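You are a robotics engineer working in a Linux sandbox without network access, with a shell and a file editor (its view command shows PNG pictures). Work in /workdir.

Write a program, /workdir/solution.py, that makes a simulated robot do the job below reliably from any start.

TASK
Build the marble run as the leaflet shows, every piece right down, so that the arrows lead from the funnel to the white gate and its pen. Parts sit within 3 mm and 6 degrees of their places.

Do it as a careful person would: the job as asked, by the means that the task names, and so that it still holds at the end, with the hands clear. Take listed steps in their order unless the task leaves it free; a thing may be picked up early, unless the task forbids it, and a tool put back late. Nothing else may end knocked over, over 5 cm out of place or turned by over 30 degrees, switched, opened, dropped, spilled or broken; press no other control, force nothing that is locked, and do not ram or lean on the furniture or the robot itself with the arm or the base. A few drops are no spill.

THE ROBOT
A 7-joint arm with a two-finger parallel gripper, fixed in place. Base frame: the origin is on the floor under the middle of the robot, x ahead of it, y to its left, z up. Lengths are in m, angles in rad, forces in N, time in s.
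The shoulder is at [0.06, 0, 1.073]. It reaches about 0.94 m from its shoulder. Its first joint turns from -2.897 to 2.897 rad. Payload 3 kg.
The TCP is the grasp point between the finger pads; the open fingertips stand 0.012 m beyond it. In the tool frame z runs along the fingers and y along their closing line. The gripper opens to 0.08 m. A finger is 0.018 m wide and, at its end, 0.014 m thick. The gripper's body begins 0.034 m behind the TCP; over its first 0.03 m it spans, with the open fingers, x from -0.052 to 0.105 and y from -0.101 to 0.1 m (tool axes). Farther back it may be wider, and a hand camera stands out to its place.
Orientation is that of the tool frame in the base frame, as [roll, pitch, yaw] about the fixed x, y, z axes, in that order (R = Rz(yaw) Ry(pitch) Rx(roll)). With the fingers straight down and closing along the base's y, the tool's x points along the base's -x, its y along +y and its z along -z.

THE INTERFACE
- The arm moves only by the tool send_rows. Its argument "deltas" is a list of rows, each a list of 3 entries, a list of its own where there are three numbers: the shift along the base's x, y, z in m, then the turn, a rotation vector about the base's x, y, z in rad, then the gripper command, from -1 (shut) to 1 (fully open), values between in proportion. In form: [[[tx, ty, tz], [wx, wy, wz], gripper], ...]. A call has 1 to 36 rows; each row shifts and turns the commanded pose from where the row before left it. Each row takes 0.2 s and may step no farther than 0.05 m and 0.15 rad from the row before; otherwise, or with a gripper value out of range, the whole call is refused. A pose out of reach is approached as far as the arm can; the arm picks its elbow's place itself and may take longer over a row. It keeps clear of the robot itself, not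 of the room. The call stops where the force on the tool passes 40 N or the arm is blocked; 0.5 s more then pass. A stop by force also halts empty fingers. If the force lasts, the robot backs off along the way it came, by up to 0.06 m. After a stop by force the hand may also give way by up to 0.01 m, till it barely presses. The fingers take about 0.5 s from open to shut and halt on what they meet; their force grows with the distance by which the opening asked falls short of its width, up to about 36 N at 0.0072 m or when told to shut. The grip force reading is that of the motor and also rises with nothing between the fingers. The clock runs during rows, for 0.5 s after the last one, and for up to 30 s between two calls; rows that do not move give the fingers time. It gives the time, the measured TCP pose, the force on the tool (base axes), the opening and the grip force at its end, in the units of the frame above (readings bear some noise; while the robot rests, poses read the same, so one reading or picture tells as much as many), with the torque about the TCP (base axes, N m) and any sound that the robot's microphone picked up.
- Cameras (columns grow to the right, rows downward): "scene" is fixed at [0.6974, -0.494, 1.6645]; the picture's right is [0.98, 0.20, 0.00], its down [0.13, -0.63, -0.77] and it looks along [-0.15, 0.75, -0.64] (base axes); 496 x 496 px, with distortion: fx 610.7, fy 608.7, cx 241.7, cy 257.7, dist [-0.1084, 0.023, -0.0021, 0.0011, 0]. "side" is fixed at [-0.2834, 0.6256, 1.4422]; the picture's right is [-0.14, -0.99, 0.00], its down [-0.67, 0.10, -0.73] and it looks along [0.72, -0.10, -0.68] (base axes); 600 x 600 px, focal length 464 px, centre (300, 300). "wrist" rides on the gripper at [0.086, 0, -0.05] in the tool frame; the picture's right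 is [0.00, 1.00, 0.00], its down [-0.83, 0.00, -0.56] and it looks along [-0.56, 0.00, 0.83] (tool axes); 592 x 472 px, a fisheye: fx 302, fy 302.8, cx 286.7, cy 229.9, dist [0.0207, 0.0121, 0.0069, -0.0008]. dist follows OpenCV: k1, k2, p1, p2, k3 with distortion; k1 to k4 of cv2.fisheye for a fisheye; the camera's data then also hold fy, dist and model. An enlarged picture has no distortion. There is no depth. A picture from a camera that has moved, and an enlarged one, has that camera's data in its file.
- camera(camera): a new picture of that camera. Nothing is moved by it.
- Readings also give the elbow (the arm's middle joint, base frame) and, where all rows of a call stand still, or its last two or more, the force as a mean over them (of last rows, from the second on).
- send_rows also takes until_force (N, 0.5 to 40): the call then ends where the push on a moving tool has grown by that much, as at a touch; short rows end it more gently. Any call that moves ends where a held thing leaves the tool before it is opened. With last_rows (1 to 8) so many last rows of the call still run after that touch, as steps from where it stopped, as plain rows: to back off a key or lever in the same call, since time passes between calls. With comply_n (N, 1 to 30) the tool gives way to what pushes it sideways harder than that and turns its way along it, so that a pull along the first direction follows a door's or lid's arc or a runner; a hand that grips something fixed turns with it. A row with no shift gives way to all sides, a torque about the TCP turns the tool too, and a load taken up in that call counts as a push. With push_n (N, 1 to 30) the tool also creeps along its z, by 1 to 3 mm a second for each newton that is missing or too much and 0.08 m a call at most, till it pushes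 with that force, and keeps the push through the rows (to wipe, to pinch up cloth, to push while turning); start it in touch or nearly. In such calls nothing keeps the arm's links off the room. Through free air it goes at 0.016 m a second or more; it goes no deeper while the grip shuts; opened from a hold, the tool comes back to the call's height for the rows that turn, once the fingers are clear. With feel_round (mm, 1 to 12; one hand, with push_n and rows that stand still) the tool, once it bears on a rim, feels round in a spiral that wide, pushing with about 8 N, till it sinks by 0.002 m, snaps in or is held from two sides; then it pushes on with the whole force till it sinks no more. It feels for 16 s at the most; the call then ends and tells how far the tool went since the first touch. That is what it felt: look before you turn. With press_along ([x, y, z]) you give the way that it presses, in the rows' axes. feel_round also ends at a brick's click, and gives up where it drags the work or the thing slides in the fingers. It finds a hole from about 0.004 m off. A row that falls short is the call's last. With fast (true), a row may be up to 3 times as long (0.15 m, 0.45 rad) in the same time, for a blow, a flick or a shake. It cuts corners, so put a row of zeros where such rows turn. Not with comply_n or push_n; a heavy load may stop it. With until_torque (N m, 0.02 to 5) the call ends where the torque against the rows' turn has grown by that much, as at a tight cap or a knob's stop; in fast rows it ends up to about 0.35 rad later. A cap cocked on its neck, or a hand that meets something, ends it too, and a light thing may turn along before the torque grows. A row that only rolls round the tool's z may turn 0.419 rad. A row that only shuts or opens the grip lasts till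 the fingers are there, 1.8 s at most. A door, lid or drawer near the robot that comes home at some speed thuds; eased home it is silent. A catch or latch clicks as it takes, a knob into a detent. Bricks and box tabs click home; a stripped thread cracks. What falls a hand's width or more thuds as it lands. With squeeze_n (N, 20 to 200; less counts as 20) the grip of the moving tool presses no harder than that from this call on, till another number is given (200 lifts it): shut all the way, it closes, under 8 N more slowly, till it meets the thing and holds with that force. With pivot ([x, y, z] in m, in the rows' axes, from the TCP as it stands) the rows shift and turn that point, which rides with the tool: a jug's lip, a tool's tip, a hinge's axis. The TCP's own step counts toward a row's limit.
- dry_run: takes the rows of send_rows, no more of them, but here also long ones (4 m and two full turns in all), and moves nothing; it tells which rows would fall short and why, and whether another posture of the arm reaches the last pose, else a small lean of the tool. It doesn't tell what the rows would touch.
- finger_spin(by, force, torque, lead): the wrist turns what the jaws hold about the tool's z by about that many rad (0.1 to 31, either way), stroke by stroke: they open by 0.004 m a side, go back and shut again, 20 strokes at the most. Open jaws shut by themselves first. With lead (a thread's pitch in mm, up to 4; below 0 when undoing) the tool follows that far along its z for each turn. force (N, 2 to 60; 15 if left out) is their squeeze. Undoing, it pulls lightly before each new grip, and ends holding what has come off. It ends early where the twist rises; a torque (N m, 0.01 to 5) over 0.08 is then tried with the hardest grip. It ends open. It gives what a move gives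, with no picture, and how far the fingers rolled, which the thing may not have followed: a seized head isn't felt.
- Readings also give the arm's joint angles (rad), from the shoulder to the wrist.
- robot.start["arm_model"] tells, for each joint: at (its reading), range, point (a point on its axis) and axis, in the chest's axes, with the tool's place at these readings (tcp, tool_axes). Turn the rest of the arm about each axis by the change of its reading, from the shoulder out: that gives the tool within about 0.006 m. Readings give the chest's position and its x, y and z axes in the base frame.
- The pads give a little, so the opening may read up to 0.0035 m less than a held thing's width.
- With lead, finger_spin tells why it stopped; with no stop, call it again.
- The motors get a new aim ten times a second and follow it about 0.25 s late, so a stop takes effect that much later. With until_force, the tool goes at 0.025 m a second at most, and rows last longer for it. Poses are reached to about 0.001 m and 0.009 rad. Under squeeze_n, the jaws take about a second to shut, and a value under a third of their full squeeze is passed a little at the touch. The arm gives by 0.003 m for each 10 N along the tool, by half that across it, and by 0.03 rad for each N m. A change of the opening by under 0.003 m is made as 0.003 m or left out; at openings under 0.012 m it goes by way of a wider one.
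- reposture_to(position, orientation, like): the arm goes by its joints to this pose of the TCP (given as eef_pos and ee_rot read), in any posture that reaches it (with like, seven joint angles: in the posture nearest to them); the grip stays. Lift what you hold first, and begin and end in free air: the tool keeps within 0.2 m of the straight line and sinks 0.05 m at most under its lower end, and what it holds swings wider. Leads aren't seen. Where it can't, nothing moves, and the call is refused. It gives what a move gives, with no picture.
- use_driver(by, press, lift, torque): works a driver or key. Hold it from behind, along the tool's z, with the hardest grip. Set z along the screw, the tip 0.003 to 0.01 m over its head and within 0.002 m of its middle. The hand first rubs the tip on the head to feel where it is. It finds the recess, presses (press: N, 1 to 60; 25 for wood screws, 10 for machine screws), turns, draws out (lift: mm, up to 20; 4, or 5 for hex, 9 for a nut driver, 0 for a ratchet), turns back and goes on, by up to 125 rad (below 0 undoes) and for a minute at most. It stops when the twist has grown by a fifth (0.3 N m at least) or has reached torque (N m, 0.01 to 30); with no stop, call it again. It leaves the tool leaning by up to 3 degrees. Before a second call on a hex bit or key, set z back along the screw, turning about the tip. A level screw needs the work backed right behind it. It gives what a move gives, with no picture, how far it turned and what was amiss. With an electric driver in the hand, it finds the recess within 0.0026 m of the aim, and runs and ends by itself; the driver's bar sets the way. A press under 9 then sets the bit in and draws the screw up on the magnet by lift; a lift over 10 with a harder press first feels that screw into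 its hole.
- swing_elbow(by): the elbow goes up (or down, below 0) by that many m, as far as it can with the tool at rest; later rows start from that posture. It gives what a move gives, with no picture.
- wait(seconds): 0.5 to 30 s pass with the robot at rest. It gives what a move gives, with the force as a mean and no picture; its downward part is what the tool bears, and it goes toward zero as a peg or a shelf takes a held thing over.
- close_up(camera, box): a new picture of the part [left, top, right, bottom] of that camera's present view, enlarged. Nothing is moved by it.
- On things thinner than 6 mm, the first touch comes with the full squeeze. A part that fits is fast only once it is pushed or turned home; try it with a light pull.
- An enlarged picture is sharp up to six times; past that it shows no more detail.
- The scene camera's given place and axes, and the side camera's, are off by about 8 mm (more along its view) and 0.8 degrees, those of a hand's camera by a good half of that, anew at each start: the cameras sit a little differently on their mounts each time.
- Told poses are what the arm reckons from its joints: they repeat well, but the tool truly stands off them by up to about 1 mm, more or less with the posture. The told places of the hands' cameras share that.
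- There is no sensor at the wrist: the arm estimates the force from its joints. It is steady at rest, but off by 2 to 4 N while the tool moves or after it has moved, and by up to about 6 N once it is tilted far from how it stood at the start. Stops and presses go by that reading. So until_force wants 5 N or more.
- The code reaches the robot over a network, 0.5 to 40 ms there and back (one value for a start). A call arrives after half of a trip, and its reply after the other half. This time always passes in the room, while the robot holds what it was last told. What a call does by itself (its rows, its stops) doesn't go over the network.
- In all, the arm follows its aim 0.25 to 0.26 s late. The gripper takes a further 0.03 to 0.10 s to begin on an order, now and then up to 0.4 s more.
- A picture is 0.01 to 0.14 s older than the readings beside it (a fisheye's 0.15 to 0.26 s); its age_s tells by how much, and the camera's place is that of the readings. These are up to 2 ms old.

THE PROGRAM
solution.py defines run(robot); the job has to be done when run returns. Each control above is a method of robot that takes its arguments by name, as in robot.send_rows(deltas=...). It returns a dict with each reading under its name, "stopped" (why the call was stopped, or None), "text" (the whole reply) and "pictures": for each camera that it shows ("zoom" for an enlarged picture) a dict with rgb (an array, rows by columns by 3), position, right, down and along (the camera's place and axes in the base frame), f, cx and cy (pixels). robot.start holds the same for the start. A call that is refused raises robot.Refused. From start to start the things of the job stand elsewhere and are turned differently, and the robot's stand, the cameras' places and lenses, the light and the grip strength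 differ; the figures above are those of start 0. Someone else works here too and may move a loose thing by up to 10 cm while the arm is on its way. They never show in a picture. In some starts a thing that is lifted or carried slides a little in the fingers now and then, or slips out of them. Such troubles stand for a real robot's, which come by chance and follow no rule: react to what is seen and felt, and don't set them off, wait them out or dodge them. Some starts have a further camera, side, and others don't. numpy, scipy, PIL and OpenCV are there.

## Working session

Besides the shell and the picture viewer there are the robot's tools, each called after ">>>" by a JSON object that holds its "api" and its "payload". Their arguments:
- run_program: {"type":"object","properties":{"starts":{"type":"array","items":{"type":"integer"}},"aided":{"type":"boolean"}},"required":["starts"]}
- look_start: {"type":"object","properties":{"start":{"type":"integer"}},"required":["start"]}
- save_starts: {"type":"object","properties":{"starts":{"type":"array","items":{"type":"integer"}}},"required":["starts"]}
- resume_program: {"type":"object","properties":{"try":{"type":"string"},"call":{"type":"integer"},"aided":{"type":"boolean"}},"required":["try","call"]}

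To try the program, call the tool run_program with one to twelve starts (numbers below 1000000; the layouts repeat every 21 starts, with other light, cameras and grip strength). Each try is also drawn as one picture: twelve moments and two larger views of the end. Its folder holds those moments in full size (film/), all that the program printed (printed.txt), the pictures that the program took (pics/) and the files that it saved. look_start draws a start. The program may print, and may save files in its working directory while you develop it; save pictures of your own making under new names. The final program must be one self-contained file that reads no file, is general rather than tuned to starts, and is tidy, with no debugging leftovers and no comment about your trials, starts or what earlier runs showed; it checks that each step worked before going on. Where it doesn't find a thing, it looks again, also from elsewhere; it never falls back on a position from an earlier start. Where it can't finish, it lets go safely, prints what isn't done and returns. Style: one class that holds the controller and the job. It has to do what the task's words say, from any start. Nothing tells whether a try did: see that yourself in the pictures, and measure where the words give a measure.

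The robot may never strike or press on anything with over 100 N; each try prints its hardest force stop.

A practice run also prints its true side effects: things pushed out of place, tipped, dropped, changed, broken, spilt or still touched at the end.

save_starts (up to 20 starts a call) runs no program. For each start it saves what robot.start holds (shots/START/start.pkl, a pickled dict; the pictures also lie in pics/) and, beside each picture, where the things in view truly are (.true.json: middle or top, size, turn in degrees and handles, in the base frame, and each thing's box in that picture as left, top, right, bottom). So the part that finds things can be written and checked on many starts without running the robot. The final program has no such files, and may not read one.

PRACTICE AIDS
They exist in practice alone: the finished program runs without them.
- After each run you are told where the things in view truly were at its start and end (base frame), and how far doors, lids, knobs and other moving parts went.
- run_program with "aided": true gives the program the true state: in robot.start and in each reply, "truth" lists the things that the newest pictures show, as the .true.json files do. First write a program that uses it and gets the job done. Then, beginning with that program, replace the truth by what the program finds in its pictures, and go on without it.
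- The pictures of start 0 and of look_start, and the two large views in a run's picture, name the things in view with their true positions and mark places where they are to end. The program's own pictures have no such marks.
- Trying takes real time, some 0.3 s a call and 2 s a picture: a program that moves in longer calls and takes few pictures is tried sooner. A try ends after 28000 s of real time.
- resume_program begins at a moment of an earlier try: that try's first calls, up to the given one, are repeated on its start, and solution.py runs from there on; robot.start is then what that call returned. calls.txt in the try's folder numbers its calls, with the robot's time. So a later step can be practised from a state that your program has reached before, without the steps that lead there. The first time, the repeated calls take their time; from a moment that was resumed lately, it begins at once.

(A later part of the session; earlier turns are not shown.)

```bash
cd /workdir && ls && wc -l src/* && cat build.sh && cat src/f_job.py
```

```text
build.sh
dev.py
ed.py
exp
lg.py
mont.py
pics
runs
shots
solution.py
src
start0
tools_truth.py
  246 src/a_geometry.py
  116 src/b_camera.py
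  224 src/c_find.py
  155 src/c_fit.py
   65 src/c_hold.py
  197 src/d_arm.py
  169 src/e_look.py
  275 src/f_job.py
 1447 total
cd /workdir; cat src/a_geometry.py src/b_camera.py src/c_fit.py src/c_find.py src/c_hold.py src/d_arm.py src/e_look.py src/f_job.py > solution.py
[ "$1" = dev ] && cat exp/devlog.py >> solution.py; python -m py_compile solution.py; rm -rf __pycache__
[ -n "$2" ] && sed -i "s/^FAULT=0.0/FAULT=$2/" solution.py; true

    # Planning

    def place_of(self, step):
        """The pose that the leaflet gives the piece of a step."""
        _, _, along, storey, yaw = LEAFLET[step]
        place = self.base.scale * np.array([SPACING * along, 0, FIRST_FOOT + STOREY * storey])
        return shift(self.base.pose[:3, 3]) @ turn(bearing(self.base.pose[:3, 0]) * Z) @ shift(place) @ turn(yaw * Z)

    def is_loaded(self, piece):
        """Whether another piece is built on this one."""
        return piece.step is not None and any(
            other.step > piece.step and set(columns(other.step)) & set(columns(piece.step)) for other in self.built())

    def parking(self, piece, tilt, reliefs):
        """Poses for setting a piece down on free parts of the board (yaws x spots), and which fit."""
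        half = self.board.half - 0.03
        spots = moved(self.board.pose, grid(around(half[0], 0.01), around(half[1], 0.01), [0]))
        room = cKDTree(np.concatenate([surface(thing)[:, :2] for thing in self.things(piece)])).query(spots[:, :2])[0]
        room -= 0.3 * np.maximum(abs(norm((spots - self.shoulder)[:, :2], axis=1) - 0.55) - 0.08, 0)
        chosen = []
        for _ in range(6):
            chosen.append(spots[room.argmax()])
            room[norm(spots - chosen[-1], axis=1) < 0.06] = -1
        poses = np.array([[resting(piece, spot, tilt, yaw, spin_of(piece)).pose for spot in chosen] for yaw in circle(16)])
        under = reliefs[1][self.cells(moved(poses, piece.scale * SURFACE[piece.kind][::5]))]
        return poses, (abs(under - self.board.pose[2, 3]) < 0.001).all(2)

    def first_move(self, piece, pose, stops, goals, easy, reliefs):
        """The hold, its width and the target of the first move that takes a piece from a pose to
        one of the goals, setting it down at these tilts on the way. In an easy insertion the
        fingers point down and have a good hold."""
        there = changed(piece, pose=pose)
        holds, widths, flaws = all_holds(there)
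        if stops:
            targets, fitting = self.parking(piece, stops[0], reliefs)
        else:
            targets, fitting = goals[:, None], np.ones((len(goals), 1), bool)
            flaws[easy & ((holds[:, 2, 2] > -0.93) | (flaws >= 2))] = np.inf
            tips = moved(holds, hand_blocks(widths.max())[[0, 3], 0].reshape(-1, 3))[..., 2].min(1)
            on_trough = (piece.kind == "chute") & (abs(holds[:, 0, 3]) < 0.035)
            flaws[~on_trough & (tips < piece.scale * SPIGOT - 0.0012)] = np.inf    # they would rub the column
        flaws += self.random.uniform(0, 0.4 + 0.3 * self.setbacks, len(holds))    # so as not to repeat a bad hold
        costs = np.full((*fitting.shape, len(holds)), np.inf)
        for width in set(widths):
            level = (targets[0, 0] @ holds)[:, 2]
            some = np.flatnonzero((widths == width) & np.isfinite(flaws) & (-level[:, 2] > np.cos(MOST_LEAN)) & (abs(level[:, 1]) < 0.4))
            for place in (pose, targets[0, 0]):
                corners = moved(place @ holds[some], hand_blocks(width + PLAY).reshape(-1, 3))
                some = some[corners[..., 2].min(1) > self.ground.min()]
            picks = flaws[some] + self.strain(pose @ holds[some], width + PLAY, reliefs)
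            best = np.argsort(picks + 2 * np.arccos(-level[some, 2].clip(-1)) ** 2)[:min(np.isfinite(picks).sum(), 600)]
            best = best[fits_hand(piece, holds[some[best]], width, (pose, targets[0, 0]))][:40 if stops else 120]
            puts = self.strain((targets[:, :, None] @ holds[some[best]]).reshape(-1, 4, 4), width + PLAY, reliefs)
            costs[..., some[best]] = picks[best] + puts.reshape(*fitting.shape, len(best))
        costs[~fitting] = np.inf
        for yaw in np.argsort(costs.min((1, 2)))[:4 if stops == [0] else None]:
            spot, hold = np.unravel_index(costs[yaw].argmin(), costs[yaw].shape)
            if np.isfinite(costs[yaw, spot, hold]) and (
                    not stops or goals is None or self.first_move(piece, targets[yaw, spot], stops[1:], goals, easy, reliefs)):
                return SimpleNamespace(hold=holds[hold], width=widths[hold], target=targets[yaw, spot], final=not stops)
        return None

    def plan(self, piece, step):
        """The first move on the simplest way that brings a piece to its place. Failing that, a
        move that brings it nearer to upright, or at least into the open."""
        spins = [0] if piece.kind in ("gate", "chute") else circle(24)
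        goals, reliefs = np.array([self.place_of(step) @ turn(spin * Z) for spin in spins]), self.reliefs(piece)
        tilt = rest_of(piece)
        ways = [(stops, goals, easy) for stops, easy in (([], True), ([0], True), ([], False), ([tilt, 0], True), ([tilt], False))]
        if tilt:
            nearer = [other for other in np.radians([0, 90, -90]) if abs(other) < abs(tilt)]
            ways += [([other], None, False) for other in [*nearer, tilt]]
        moves = (self.first_move(piece, piece.pose, *way, reliefs) for way in ways)
        return next(filter(None, moves), None)

    def make_room(self, piece, step):
        """A loose piece that is next to this one or to its place, and a move that takes it away."""
        loose = [other for other in self.loose() if other is not piece]
        needed = cKDTree(np.concatenate([surface(piece), surface(changed(piece, pose=self.place_of(step)))]))
        gaps = [needed.query(surface(other))[0].min() for other in loose]
        for other in (loose[index] for index in np.argsort(gaps) if gaps[index] < 0.1):
            self.inspect(other, neighbours=False)
            move = self.first_move(other, other.pose, [rest_of(other)], None, False, self.reliefs(other))
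            if move:
                return other, move
        raise Setback(f"there is no way to take the {piece.colour} {piece.kind}")

    # Handling

    def above(self, tool, height):
        """The pose from which the open fingers come down round a piece."""
        return shift(height * unit(Z - tool[2, 1] * tool[:3, 1])) @ tool

    def pick(self, piece, move):
        self.grip(move.width + PLAY)
        self.travel(self.above(piece.pose @ move.hold, 0.055))
        found = refit(piece, [self.picture(middle(piece))], self.things(piece), 0.001)
        if found.score < 0.2:
            raise Setback(f"the {piece.colour} {piece.kind} isn't where it was")
        self.approach(self.above(piece.pose @ move.hold, 0.038))
        if self.lower(piece.pose @ move.hold) > 0.003:
            raise Setback("the fingers met something on their way down")
        self.grip(0)
        self.held, self.hold, self.picked_at = piece, inv(piece.pose) @ self.tool(), self.tool()
        if abs(self.reading["gripper_width"] + 0.001 - move.width) > 0.004:
            self.release()
            raise Setback(f"the fingers missed the {piece.colour} {piece.kind}")
        self.follow([self.above(self.tool(), 0.02)], 0.01)

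    def release(self):
        self.held.pose, self.held = self.tool() @ inv(self.hold), None
        self.grip(self.reading["gripper_width"] + PLAY)
        self.follow([self.above(self.tool(), 0.045)], 0.015)

    def tool_for(self, target):
        """The tool's pose that puts the held piece at a target, if there is just room for it."""
        tool, hand, wrist = target @ self.hold, self.relief(self.held, CELL), self.relief(self.held, LINK + 0.02) + LINK
        if np.isinf(self.strain(shift(0.003 * Z) @ tool[None], self.reading["gripper_width"], (hand, hand, wrist), 0)[0]):
            raise Setback(f"the {self.held.colour} {self.held.kind} has slid too far in the hand")
        return tool

    def set_down(self, target):
        self.travel(shift(0.035 * Z) @ target @ self.hold)
        self.measure_hold(self.picture(self.tool()[:3, 3], 0.06))
        tool = self.tool_for(target)
        self.approach(shift(0.02 * Z) @ tool)
        self.lower(tool, 0.005)
        self.release()

    def socket_pose(self, step, spin, view):
        """Where a step's piece goes: into the sockets, measured anew where the view shows them,
        and a little toward its ideal place, lest their play add up."""
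        ideal, sockets = self.place_of(step), []
        for column in columns(step):
            below = [self.base, *(piece for piece in self.built() if column in columns(piece.step))][-1]
            planned = below.pose if below is self.base else self.place_of(below.step)
            found = refit(below, [view], self.things(below), 0.001)
            if found.score < 0.2 and draw(view, outline([below], view.pose[:3, 3], self.things(below)))[2].sum() > 400:
                raise Setback("the run isn't where it was")
            socket = moved(sized(self.base), SPACING * column * X) * (1, 1, 0) + ideal[2, 3] * Z
            sockets.append(moved((found if found.score > SEEN else below).pose @ inv(planned), socket))
        centre = np.mean(sockets, 0)
        yaw = wrapped(bearing(sockets[-1] - sockets[0]) - bearing(self.base.pose[:3, 0])) if sockets[1:] else 0
        off = (ideal[:3, 3] - centre) * (1, 1, 0)
        return shift(centre + unit(off) * min(0.55 * norm(off), 0.001) - ideal[:3, 3]) @ ideal @ turn((yaw + spin) * Z)

    def insert(self, step, target):
        """Lines the held piece up with its sockets, feels it down into them and lets go. One that
        catches on a rim is let go as well: it then drops home, whereas a pull may lift the run."""
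        piece, spin = self.held, bearing((inv(self.place_of(step)) @ target)[:3, 0])
        stations = np.array([shift(0.03 * Z) @ target @ self.hold @ shift(y * Y) for y in (0.04, -0.04, 0)])
        strain = self.strain(stations, self.reading["gripper_width"], self.reliefs(piece))
        self.travel(stations[np.argmin(strain + (0, 1, 3))] if np.isfinite(strain).any() else stations[-1])
        view = self.picture((self.tool()[:3, 3] + target[:3, 3]) / 2, 0.08)
        self.measure_hold(view)
        target = self.socket_pose(step, spin, view)
        self.follow([shift(0.03 * Z) @ self.tool_for(target), shift(0.024 * Z) @ target @ self.hold], 0.015)
        self.measure_hold(self.picture(self.tool()[:3, 3], 0.06))
        self.approach(shift((SPIGOT + 0.003) * Z) @ self.tool_for(target))
        if self.lower(target @ self.hold, 0.005) > SPIGOT + 0.0025:
            raise Setback(f"the {piece.colour} {piece.kind} didn't go in")
        self.release()
        piece.pose = target

    def is_seated(self, piece, step):
        """Whether a piece is right down at its place and turned as the leaflet shows. At first its
        turn is judged strictly, as later pieces may add to it."""
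        off = inv(self.place_of(step)) @ piece.pose
        ends = MIDDLE + np.outer(np.subtract(columns(step), LEAFLET[step][2]), SPACING * X)
        ways, yaw = moved(off, ends) - ends, bearing(off[:3, 0]) if piece.kind in ("gate", "chute") else 0
        return (norm(ways.mean(0)[:2]) < 0.0026 and abs(ways[:, 2]).max() < 0.003 and off[2, 2] > np.cos(0.08)
                and abs(yaw) < min(0.035 + 0.008 * piece.tries, 0.08))

    def confirm(self, piece, step):
        """Counts a step as done if its piece is seen to be seated."""
        whole, enlarged = self.study(piece)
        self.track_run(whole + enlarged, [self.base.pose])
        found = find_askew(piece, enlarged, self.things(piece))
        if found.score < SEEN:
            raise Setback(f"the {piece.colour} {piece.kind} isn't where it was put")
        self.refine(piece, found, enlarged)
        if self.is_seated(piece, step):
            piece.step = step

    # The job

    def advance(self, step):
        """Brings a piece for this step to its place, or one move nearer to it."""
        (colour, kind), place = LEAFLET[step][:2], self.place_of(step)[:3, 3]
        choice = [piece for piece in self.loose() if piece.colour == colour]
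        if not choice:
            raise Setback(f"no {colour} {kind} was found")

        def rank(piece):
            """First one that is there already, then those that the growing run would hem in."""
            distance, hemmed = norm(middle(piece) - place), covered(middle(piece), [self.base], 0.07)
            return distance > 0.04, piece.tries // 4, not hemmed, distance - piece.pose[2, 2]
        piece = min(choice, key=rank)
        piece.tries += 1
        self.inspect(piece, neighbours=not self.setbacks)
        if self.is_seated(piece, step):
            piece.step = step
            return
        move = self.plan(piece, step)
        if not move:
            piece, move = self.make_room(piece, step)
        self.pick(piece, move)
        if move.final:
            self.insert(step, move.target)
            self.confirm(piece, step)
        else:
            self.set_down(move.target)

    def free_hand(self):
        """Draws the hand up, and lowers what it holds onto a free part of the board."""
        self.follow([self.above(self.tool(), 0.03)], 0.015)
        if self.held:
            reliefs = self.reliefs(self.held)
            parkings = [self.parking(self.held, tilt, reliefs) for tilt in RESTS[self.held.kind]]
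            tools = np.concatenate([poses[fitting] for poses, fitting in parkings]) @ self.hold
            strain = self.strain(tools, self.reading["gripper_width"] + PLAY, reliefs)
            tool = tools[strain.argmin()] if np.isfinite(strain).any() else self.picked_at
            self.travel(shift(0.035 * Z) @ tool)
            self.lower(tool, 0.005)
            self.release()

    def steps_left(self):
        return sorted(set(range(len(LEAFLET))) - {piece.step for piece in self.pieces})

    def check_run(self):
        """Looks once more at the topmost pieces, which are in place only if all below them are."""
        for piece in self.built()[:-1]:
            if not self.is_loaded(piece):
                step, piece.step = piece.step, None
                self.confirm(piece, step)

    def build(self):
        for _ in range(90):
            try:
                if self.setbacks:
                    self.free_hand()
                if not self.base:
                    self.survey(0.3 * self.setbacks)
                    if self.missing():
                        self.review(thorough=True)
                elif self.setbacks:
                    self.review(thorough=self.setbacks > 1 and bool(self.missing()))
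                if self.steps_left():
                    self.advance(self.steps_left()[0])
                if not self.steps_left():
                    self.check_run()
                self.setbacks = 0
            except (Setback, self.robot.Refused) as setback:
                print(f"Setback: {setback}.")
                self.setbacks += 1
            if self.setbacks > 9 or not self.steps_left():
                break
        self.finish()

    def finish(self):
        """Leaves the hand empty and clear, and tells what isn't done."""
        try:
            self.free_hand()
        except (Setback, self.robot.Refused):
            self.held = None
            self.lower(shift((self.ground.min() - self.tool()[2, 3]) * Z) @ self.tool())
            self.grip(FULL_OPENING)
            self.follow([self.above(self.tool(), 0.1)])
        left = ", ".join(" ".join(LEAFLET[step][:2]) for step in self.steps_left())
        print(f"Not built in: {left}." if left else "The marble run is built.")


def run(robot):
    MarbleRun(robot).build()
```

```bash
cd /workdir && cat src/e_look.py src/c_find.py
```

```text
    # Looking

    def picture(self, point=None, half=0.09):
        """A view from the hand; given a point, an enlarged one of that much (m) to each side of it."""
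        self.reading = self.robot.wait(seconds=0.5)    # pictures are older than the readings beside them
        if point is None:
            view = make_view(self.robot.camera(camera="wrist")["pictures"]["wrist"])
        else:
            lens = changed(make_view(self.robot.start["pictures"]["wrist"]), pose=self.tool() @ self.mount @ self.seat)
            radius = int(min(lens.focal[0] * np.arctan2(half, norm(point - lens.pose[:3, 3])), 170))
            spot = np.clip(project(lens, point).astype(int), radius, np.array(lens.rgb.shape[1::-1]) - radius - 1)
            box = np.r_[spot - radius, spot + radius].tolist()
            view = make_view(self.robot.close_up(camera="wrist", box=box)["pictures"]["zoom"])
        view.pose = view.told @ self.seat
        view.free = open_sight(view, self.mount @ self.seat, self.reading["gripper_width"])
        return mark_edges(view)

    def aim_camera(self, point, yaw, tilt, distance):
        """Points the camera at a point, as nearly as it can with the hand turned and tilted so."""
        across, tools, flaws = np.cross(unit((point - self.shoulder) * (1, 1, 0)), Z), [], []
        for more, lean, far in product(wrapped(circle(24)), (-0.4, -0.2, 0, 0.2, 0.4, 0.6), (1, 1.25, 1.55)):
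            tool = turn(lean * across) @ turn((yaw + more) * Z) @ FINGERS_DOWN @ turn(tilt * Y)
            tools.append(shift(point - moved(tool @ self.mount, far * distance * Z)) @ tool)
            flaws.append(2 * abs(more) + 3 * abs(lean) + 3 * far)
        hand, wrist = self.relief(None, 0.03) + 0.03, self.relief(None, LINK + 0.06) + LINK + 0.02
        flaws += self.strain(np.array(tools), FULL_OPENING, (hand, hand, wrist))
        if np.isinf(flaws.min()):
            raise Setback("there is no place to look from")
        self.travel(tools[flaws.argmin()])

    def glance(self, point, yaw, tilt, distance):
        self.aim_camera(point, yaw, tilt, distance)
        return self.picture()

    def sweep(self, twist, thorough=False):
        """Views along the board's far side and back along its near side."""
        span, count, distance = (1.35, 6, 0.27) if thorough else (1.1, 4, 0.33)
        yaw, stations = bearing(self.board.pose[:3, 0]) + twist, np.linspace(-span, span, count) * self.board.half[1]
        far = [(0.11 * X + y * Y, yaw + 2.7 + 1.5 * y, 0.5) for y in stations]
        near = [(-0.05 * X - y * Y, yaw, 0.25) for y in stations]
        return [self.glance(moved(self.board.pose, point), yaw, tilt, distance) for point, yaw, tilt in far + near]

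    def reseat(self, seat, views):
        self.seat = seat
        for view in views:
            view.pose = view.told @ seat

    def map_room(self, spots):
        cells = np.dstack([*(np.indices(self.ground.shape) + 0.5 - len(self.ground) / 2) * CELL, 0 * self.ground])
        on_board = (abs(moved(inv(self.board.pose), cells + self.centre)[..., :2]) < self.board.half).all(2)
        self.ground = np.float32(self.board.pose[2, 3] - BOARD * ~on_board)
        clutter = find_clutter(spots, self.board)
        np.maximum.at(self.ground, self.cells(clutter), clutter[:, 2])

    def survey(self, twist):
        """Calibrates the camera and finds the board, what stands round it, the base and the pieces."""
        yaw, near = bearing(self.centre - self.shoulder) + twist, self.centre
        views = [self.glance(near, yaw + more, tilt, distance)
                 for more, tilt, distance in ((0, 0, 0.5), (-1.3, 0.55, 0.45), (1.3, 0.55, 0.45), (2.9, 0.55, 0.45))]
        for swept in (False, True):
            views += self.sweep(twist) if swept else []
            seat, spots = calibrate(views)
            self.reseat(seat if swept else self.seat, views)
            self.board = find_board(views, np.r_[near[:2], find_level(views, near)])
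            near = self.board.pose[:3, 3]
            self.map_room(spots)
        base = find_base(views, self.board)
        self.reseat(self.seat @ fit_camera(base, [], views, 0.005), views)
        if sighting([base], views) < SEEN:
            raise Setback("the base wasn't found")
        views += [self.glance(base.pose[:3, 3], yaw + more, tilt, 0.22)
                  for more, tilt in ((-1.4, 0), (0, -0.1), (0.7, 0.55), (1.5, 0), (3.0, 0.1))]
        for slack in (0.003, 0.0015):
            self.reseat(self.seat @ fit_camera(base, [], views, slack), views)
        self.base, self.grey = base, tone(surface(base), views)
        self.board = find_board(views, np.r_[near[:2], base.pose[2, 3]])
        self.map_room(spots)
        for piece in self.pieces:
            piece.scale = base.scale
        find_pieces(self.pieces, views, self.board, self.grey, [base])

    def built(self):
        return sorted((piece for piece in self.pieces if piece.step is not None), key=lambda piece: piece.step)

    def loose(self):
        return [piece for piece in self.things(self.base) if piece.step is None]

    def track_run(self, views, guesses):
        """Follows the base, which may slide, with all that is built on it, from guesses at its pose."""
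        run, loose, fits = [self.base, *self.built()], self.loose(), []
        for guess in guesses:
            there = [changed(thing, pose=guess @ inv(self.base.pose) @ thing.pose) for thing in run]
            motion = fit_motion(there, views, 0.004, (0.002, 0.002, 0.03), loose)
            there = [changed(thing, pose=motion @ thing.pose) for thing in there]
            fits.append((sighting(there, views, loose), there))
        score, there = max(fits, key=lambda found: found[0])
        if score < 0.25:
            raise Setback("the base isn't where it was")
        for thing, found in zip(run, there):
            thing.pose = found.pose

    def shows(self, piece, views):
        return refit(piece, facing(views, middle(piece), 5), self.things(piece), 0.002).score > SEEN

    def review(self, thorough):
        """Looks over the whole table for what has moved or is missing."""
        views = self.sweep(self.random.uniform(-0.5, 0.5), thorough)
        self.track_run(views, [self.base.pose, find_base(views, self.board).pose])
        for piece in self.built()[::-1] + self.loose():
            if not (self.is_loaded(piece) or self.shows(piece, views) or self.shows(piece, self.study(piece)[1])):
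                piece.pose = piece.step = None
        for propped in (False, True) if thorough else (False,):
            find_pieces(self.missing(), views, self.board, self.grey, self.things(), propped)

    def study(self, piece):
        """Whole and enlarged views of a piece from two sides, showing its arrow or window if they can."""
        point = middle(piece)
        outward = bearing(point - self.shoulder) + 0.6
        yaw = bearing(piece.pose[:3, 1]) if piece.kind in ("gate", "chute") else outward
        if piece.kind == "chute" and np.cos(yaw - outward) < 0:
            yaw += np.pi
        whole, enlarged = [], []
        for more in (-0.6, 0.6):
            self.aim_camera(point, yaw + more, -0.1, 0.24)
            whole.append(self.picture())
            enlarged.append(self.picture(point))
        return whole, enlarged

    def refine(self, piece, found, views):
        """Gives a piece its exact pose. A gate is looked at again until its window has been faced."""
        others = self.things(piece)
        for _ in range(3):
            found = refit(find_window(found, views, others) if piece.kind == "gate" else found, views, others, 0.001)
            surprise, piece.pose = norm(turn_between(piece.pose, found.pose)), found.pose
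            if piece.kind != "gate" or surprise < 0.3 or piece.pose[2, 2] < 0.9:
                return
            views = views[-2:] + self.study(piece)[1]

    def inspect(self, piece, neighbours):
        """Measures a loose piece and makes sure, if asked to, that its neighbours haven't moved."""
        (whole, enlarged), others = self.study(piece), self.things(piece)
        spot = np.r_[middle(piece)[:2], self.board.pose[2, 3] - BOARD]
        same, anew = refit(piece, enlarged, others), recognise(piece, spot, bearing(piece.pose[:3, 0]), enlarged, others)
        found = anew if anew.score > same.score + 0.02 else same
        if found.score < SEEN:
            piece.pose = None
            raise Setback(f"the {piece.colour} {piece.kind} isn't where it was")
        self.refine(piece, found, enlarged)
        for other in others if neighbours else ():
            if norm(middle(other) - middle(piece)) < 0.25 and len(facing(whole, middle(other), 2)) == 2:
                if agreement([other], whole, grid(*[around(0.002, 0.002)] * 3), self.things(other)).max() < 0.25:
                    raise Setback("something has been moved")

    def measure_hold(self, view):
        """Finds how the piece sits in the hand, also after it has slid."""
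        piece, tool, others = self.held, self.tool(), self.things(self.held)
        piece.pose = tool @ inv(self.hold)
        guesses = [changed(piece, pose=tool @ shift(slide) @ turn(tilt * Y) @ inv(self.hold))
                   for slide in around(0.01, 0.005)[:, None] * unit(self.mount[:3, 3]) for tilt in around(0.48, 0.06)]
        slides = around(0.012, 0.001)[:, None] * unit(np.cross(tool[:3, 1], (tool - view.pose)[:3, 3]))
        same = refit(piece, [view], others, 0.0015)
        slid = refit(best_of(guesses, [coarse(view, tool[:3, 3], 0.0008)], slides), [view], others, 0.0015)
        found = refit(slid if slid.score > same.score + 0.03 else same, [view], others, 0.0007)
        if found.score < 0.2:
            raise Setback(f"the {piece.colour} {piece.kind} sits oddly in the hand")
        if piece.kind != "chute":    # a round piece's spin hardly shows from here, and the pads keep it
            found = spun(found, -bearing((inv(piece.pose) @ found.pose)[:3, 0]))
        piece.pose, self.hold = found.pose, inv(found.pose) @ tool


# Finding the board, the base and the pieces

def plan_view(views, images, pose, half, gap):
    """Points over a rectangle of the pose's x-y plane, and what most of the images hold there."""
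    xs, ys = around(half[0], gap), around(half[1], gap)
    points = moved(pose, grid(xs, ys, [0])).reshape(len(xs), len(ys), 3)
    return points, middling(overlay(views, images, points))


def find_level(views, near):
    """The height at which the views agree best on what lies round a point."""
    images = [cv2.GaussianBlur(np.log(view.rgb + np.float32(10)), (0, 0), 2) for view in views]

    def discord(rise):
        layers = overlay(views, images, near + grid(around(0.25, 0.006), around(0.25, 0.006), [rise]))
        return np.nanmean(abs(layers - middling(layers)))
    return near[2] + min(around(0.15, 0.003), key=discord)


def find_board(views, near):
    """The pale blue board at a point's height: its pose (x away from the robot) and half sizes."""
    points, rgb = plan_view(views, [view.rgb for view in views], shift(near), (0.6, 0.6), 0.003)
    blueness = np.clip(128 + 200 * (rgb[..., 2] - rgb[..., 0]) / (rgb[..., 2] + rgb[..., 0] + 1), 60, 135)
    close = (norm(points - near, axis=2) < 0.3) & rgb.any(2)
    limit = cv2.threshold(blueness[close].astype(np.uint8), 0, 1, cv2.THRESH_OTSU)[0]
    patches = ndimage.label(ndimage.binary_opening((blueness > limit) & rgb.any(2), iterations=7))[0]
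    patch = patches == 1 + np.bincount(patches[close])[1:].argmax()
    spots = points[ndimage.binary_fill_holes(patch)]

    def bounds(yaw):
        return np.percentile(moved(turn(-yaw * Z), spots), [1, 99], axis=0)
    yaw = min(bearing(spots.mean(0)) + around(0.78, 0.01), key=lambda yaw: np.ptp(bounds(yaw), 0)[:2].prod())
    return SimpleNamespace(pose=turn(yaw * Z) @ shift(bounds(yaw).mean(0)), half=np.ptp(bounds(yaw), 0)[:2] * 0.515)


def facing(views, point, count):
    """The nearest views that show a point and what is round it."""
    corners = point + grid([-0.02, 0.02], [-0.02, 0.02], [0])
    showing = [view for view in views if sample(view.free, project(view, corners)).all()]
    return sorted(showing, key=lambda view: norm(point - view.pose[:3, 3]) / view.focal[0])[:count]


def likely_places(points, likeness, kind):
    """Poses at which a kind's footprint covers most of a plan view's likeness, the best first."""
    gap, heading = norm(points[1, 0] - points[0, 0]), bearing(points[1, 0] - points[0, 0])
    yaws = circle(72 if kind in ("base", "chute") else 1)
    half, matches = int(norm(SURFACE[kind][:, :2], axis=1).max() / gap) + 1, []
    for yaw in yaws:
        footprint = np.zeros((2 * half + 1, 2 * half + 1), np.float32)
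        footprint[tuple((moved(turn(yaw * Z), SURFACE[kind])[:, :2] / gap + half + 0.5).astype(int).T)] = 1
        matches.append(cv2.filter2D(likeness, -1, footprint, borderType=cv2.BORDER_CONSTANT))
    match, way = np.max(matches, 0), np.argmax(matches, 0)
    while match.max() > 1:
        cell = np.unravel_index(match.argmax(), match.shape)
        yield shift(points[cell]) @ turn((heading + yaws[way[cell]]) * Z)
        match[norm(points - points[cell], axis=2) < 0.02] = 0


def find_base(views, board):
    """The base, roughly: a dark grey plate on the board."""
    points, rgb = plan_view(views, [view.rgb for view in views], board.pose, board.half + 0.05, 0.004)
    dark = np.clip(1 - rgb.max(2) / np.median(rgb.max(2)) - np.ptp(rgb, 2) / (rgb.max(2) + 1), 0, 0.25)
    pose = next(likely_places(points, dark, "base"), board.pose)
    guesses = [SimpleNamespace(colour="grey", kind="base", pose=pose @ turn((flip + yaw) * Z), scale=1 + more)
               for flip, yaw, more in product(circle(2), around(0.09, 0.03), around(0.12, 0.03))]
    views = [coarse(view, pose[:3, 3], 0.002) for view in facing(views, pose[:3, 3], 6)]
    base = best_of(guesses, views, grid(around(0.018, 0.003), around(0.018, 0.003), [-0.005]))
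    return best_of([base], views, grid(around(0.004, 0.002), around(0.004, 0.002), around(0.016, 0.002)))


def tone(points, views):
    """The prevailing colour at these points."""
    return middling(overlay(views, [view.rgb for view in views], points).reshape(-1, 3)) + 1


def colour_miss(rgb, colour):
    """How unlike a named colour these tones are, taken against grey; up to 1 is alike."""
    hue, saturation, _ = np.moveaxis(cv2.cvtColor(np.float32(rgb).reshape(-1, 1, 3), cv2.COLOR_RGB2HSV)
                                     .reshape(rgb.shape), -1, 0)
    if colour == "white":
        return saturation / 0.3
    return np.hypot(wrapped(np.radians(hue - HUES[colour])) / 0.45, np.maximum(0.35 - saturation, 0) / 0.15)


def resting(piece, place, tilt, yaw, spin=0.0, pitch=0.0):
    """The piece at rest with its middle over a place: spun about its axis, tilted and turned."""
    attitude = turn(yaw * Z) @ turn(pitch * Y) @ turn(tilt * X) @ turn(spin * Z)
    piece = changed(piece, pose=attitude @ shift(-piece.scale * MIDDLE))
    return changed(piece, pose=shift(place - surface(piece)[:, 2].min() * Z) @ piece.pose)


def spun(piece, angle):
    return changed(piece, pose=piece.pose @ turn(angle * Z))


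def find_window(gate, views, others):
    """The gate, spun so that its window lies where the pictures show it."""
    return max((spun(gate, spin) for spin in circle(120)),
               key=lambda guess: agreement([guess], views, others=others, shapes=WINDOW, doubt=150)[0])


def recognise(piece, spot, heading, views, others, propped=False):
    """The piece as it best explains the pictures near a spot on the table, with its score. For a
    chute, the heading is about that of its length. Propped on other things, it may lie anyhow."""
    views = facing(views, spot + MIDDLE, 7)
    small, guesses = [coarse(view, spot, 0.0018 if propped else 0.0014) for view in views[:5]], []
    tilts, pitches, rises, gap = RESTS[piece.kind], [0], [0, BOARD, 2 * BOARD], 0.0025
    if propped:
        tilts, pitches = (circle(12), around(0.44, 0.11)) if piece.kind == "chute" else (circle(24)[:13], [0])
        rises, gap = np.arange(0, 0.045, 0.004), 0.0035
    shifts = grid(around(0.0175, gap), around(0.0175, gap), rises)
    for tilt in tilts:
        if piece.kind == "chute":
            yaws = heading + around(0.21, 28 * gap) + circle(2)[:, None]
        else:
            yaws = circle(24).reshape(4, 6) if np.sin(tilt) > 0.1 else [[0]]
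        for near in yaws:
            poses = [resting(piece, spot, tilt, yaw, 0, pitch) for yaw, pitch in product(near, pitches)]
            guess = best_of(poses, small, shifts)
            if piece.kind == "gate":
                guess = best_of([spun(guess, spin) for spin in circle(16)], small, grid(*[around(0.002, 0.002)] * 3))
            guesses.append(changed(guess, score=agreement([guess], small, others=others, shapes=ROUGH)[0]))
    guesses = sorted(guesses, key=lambda guess: -guess.score)[:6]
    fits = [refit(guess, views, others) for guess in guesses if guess.score > max(0.8 * guesses[0].score, 0.3)]
    return max(fits, key=lambda found: found.score + 0.04 * found.pose[2, 2], default=guesses[0])


def sighting(things, views, others=()):
    """The things' agreement with the pictures, less what the grain round about would give as well."""
    scores = agreement(things, views, grid(*[[0, -0.008, 0.008]] * 2, [0]), others)
    return scores[0] - 0.5 * max(np.percentile(scores, 30), 0)


def refit(piece, views, others, slack=0.003):
    piece = changed(piece, pose=fit_motion([piece], views, slack, (0.05, 0.05, 0.1), others) @ piece.pose)
    return changed(piece, score=sighting([piece], views, others))


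def find_askew(piece, views, others):
    """The piece at its pose or, if the pictures show it better so, askew on its socket's rim."""
    pitch = 0.1 if piece.kind == "chute" else 0.4
    guesses = [changed(piece, pose=piece.pose @ turn(tilt, SPIGOT * Z))
               for tilt in grid(around(0.4, 0.1), around(pitch, pitch / 4), [0])]
    shifts = grid(around(0.006, 0.002), around(0.006, 0.002), 0.006 + around(0.008, 0.002))
    askew = refit(best_of(guesses, [coarse(view, middle(piece), 0.001) for view in views], shifts, others), views, others)
    same = refit(piece, views, others)
    return askew if askew.score > same.score + 0.03 else same


def busy(view):
    """Where a picture has edges of all directions close together."""
    return cv2.GaussianBlur(view.strength, (0, 0), 7) - norm(cv2.GaussianBlur(view.angles, (0, 0), 7), axis=2)


def core(piece):
    return middle(piece) + grid(*[around(0.008, 0.002)] * 3)


def covered(points, things, gap):
    """Which points lie, seen from above, within a gap of the things."""
    taken = cKDTree(np.concatenate([np.empty((0, 3)), *map(surface, things)])[:, :2])
    return taken.query(points[..., :2], distance_upper_bound=gap)[0] < gap


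def unexplained(view, things):
    """A copy of a view without the edges that these things account for."""
    angles = view.angles.copy()
    if things:
        pixels, _, lengths = draw(view, outline(things, view.pose[:3, 3]))
        for pixel in pixels[lengths > 0].round().astype(int).tolist():
            cv2.circle(angles, pixel, 2, (0, 0), -1)
    return changed(view, angles=angles)


def nearby(things, point):
    return [thing for thing in things if norm(middle(thing) - point) < (0.25 if thing.kind == "base" else 0.15)]


def search_places(pieces, places, views, grey, known, taken, propped):
    """Looks for pieces of one kind at these places, and pairs what it finds with them by colour."""
    finds, pairs = [], []
    for place in places:
        spot, heading = place[:3, 3] - MIDDLE, bearing(place[:3, 0])
        found = recognise(pieces[0], spot, heading, views, nearby(known, spot), propped)
        showing = facing(views, middle(found), 7)
        if found.score < SEEN or not showing or covered(core(found), taken, 0.002).any():
            continue
        apart = [not covered(core(found), [other], 0.002).any() for other in finds]
        others = nearby([*known, *compress(finds, apart)], spot)
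        found.score = sighting([found], [unexplained(view, others) for view in showing], others)
        tones = np.array([tone(core(found), [view]) for view in showing]) / grey
        found.miss = np.array([np.median(colour_miss(tones, piece.colour)) for piece in pieces])
        to_beat = max([SEEN] + [other.score for other, clear in zip(finds, apart) if not clear])
        if found.score > to_beat and found.miss.min() < 1:
            finds = [*compress(finds, apart), found]
            worth = np.array([(other.miss < 1) * (other.score - 0.2 * other.miss ** 2) for other in finds])
            pairs = [(finds[i], pieces[j]) for i, j in zip(*linear_sum_assignment(-worth)) if worth[i, j]]
        if sum(other.score > 0.5 for other, _ in pairs) == len(pieces):
            break
    return pairs


def find_pieces(wanted, views, board, grey, known, propped=False):
    """Looks for the wanted pieces on and round the board, and gives a pose to those that show.
    If they may be propped, it also looks on top of known things of other colours."""
    level, half = board.pose @ shift([0.05, 0, MIDDLE[2] - BOARD]), board.half + (0.17, 0.22)
    points, rgb = plan_view(views, [view.rgb for view in views], level, half, 0.004)
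    edges, known = plan_view(views, [busy(view) for view in views], level, half, 0.004)[1], list(known)
    for kind in KINDS:
        pieces, places = [piece for piece in wanted if piece.kind == kind], []
        counts = Counter(piece.colour for piece in pieces)
        taken = [thing for thing in known if thing.colour in counts or not propped]
        for colour, count in counts.items():
            likeness = cv2.GaussianBlur(edges * np.exp(-colour_miss(rgb / grey, colour) ** 4), (0, 0), 1)
            likeness -= 0.8 * ndimage.grey_opening(ndimage.grey_closing(likeness, 3), 19)    # too wide for a piece
            likeness *= ~covered(points, taken, 0.006)
            ranked = islice(likely_places(points, likeness, kind), 5 * count + (0 if propped else 10))
            places += [(rank / count, pose) for rank, pose in enumerate(ranked)]
        places = [pose for _, pose in sorted(places, key=lambda place: place[0])]
        for found, piece in search_places(pieces, places, views, grey, known, taken, propped):
            piece.pose, piece.score = found.pose, found.score
            known.append(piece)
```

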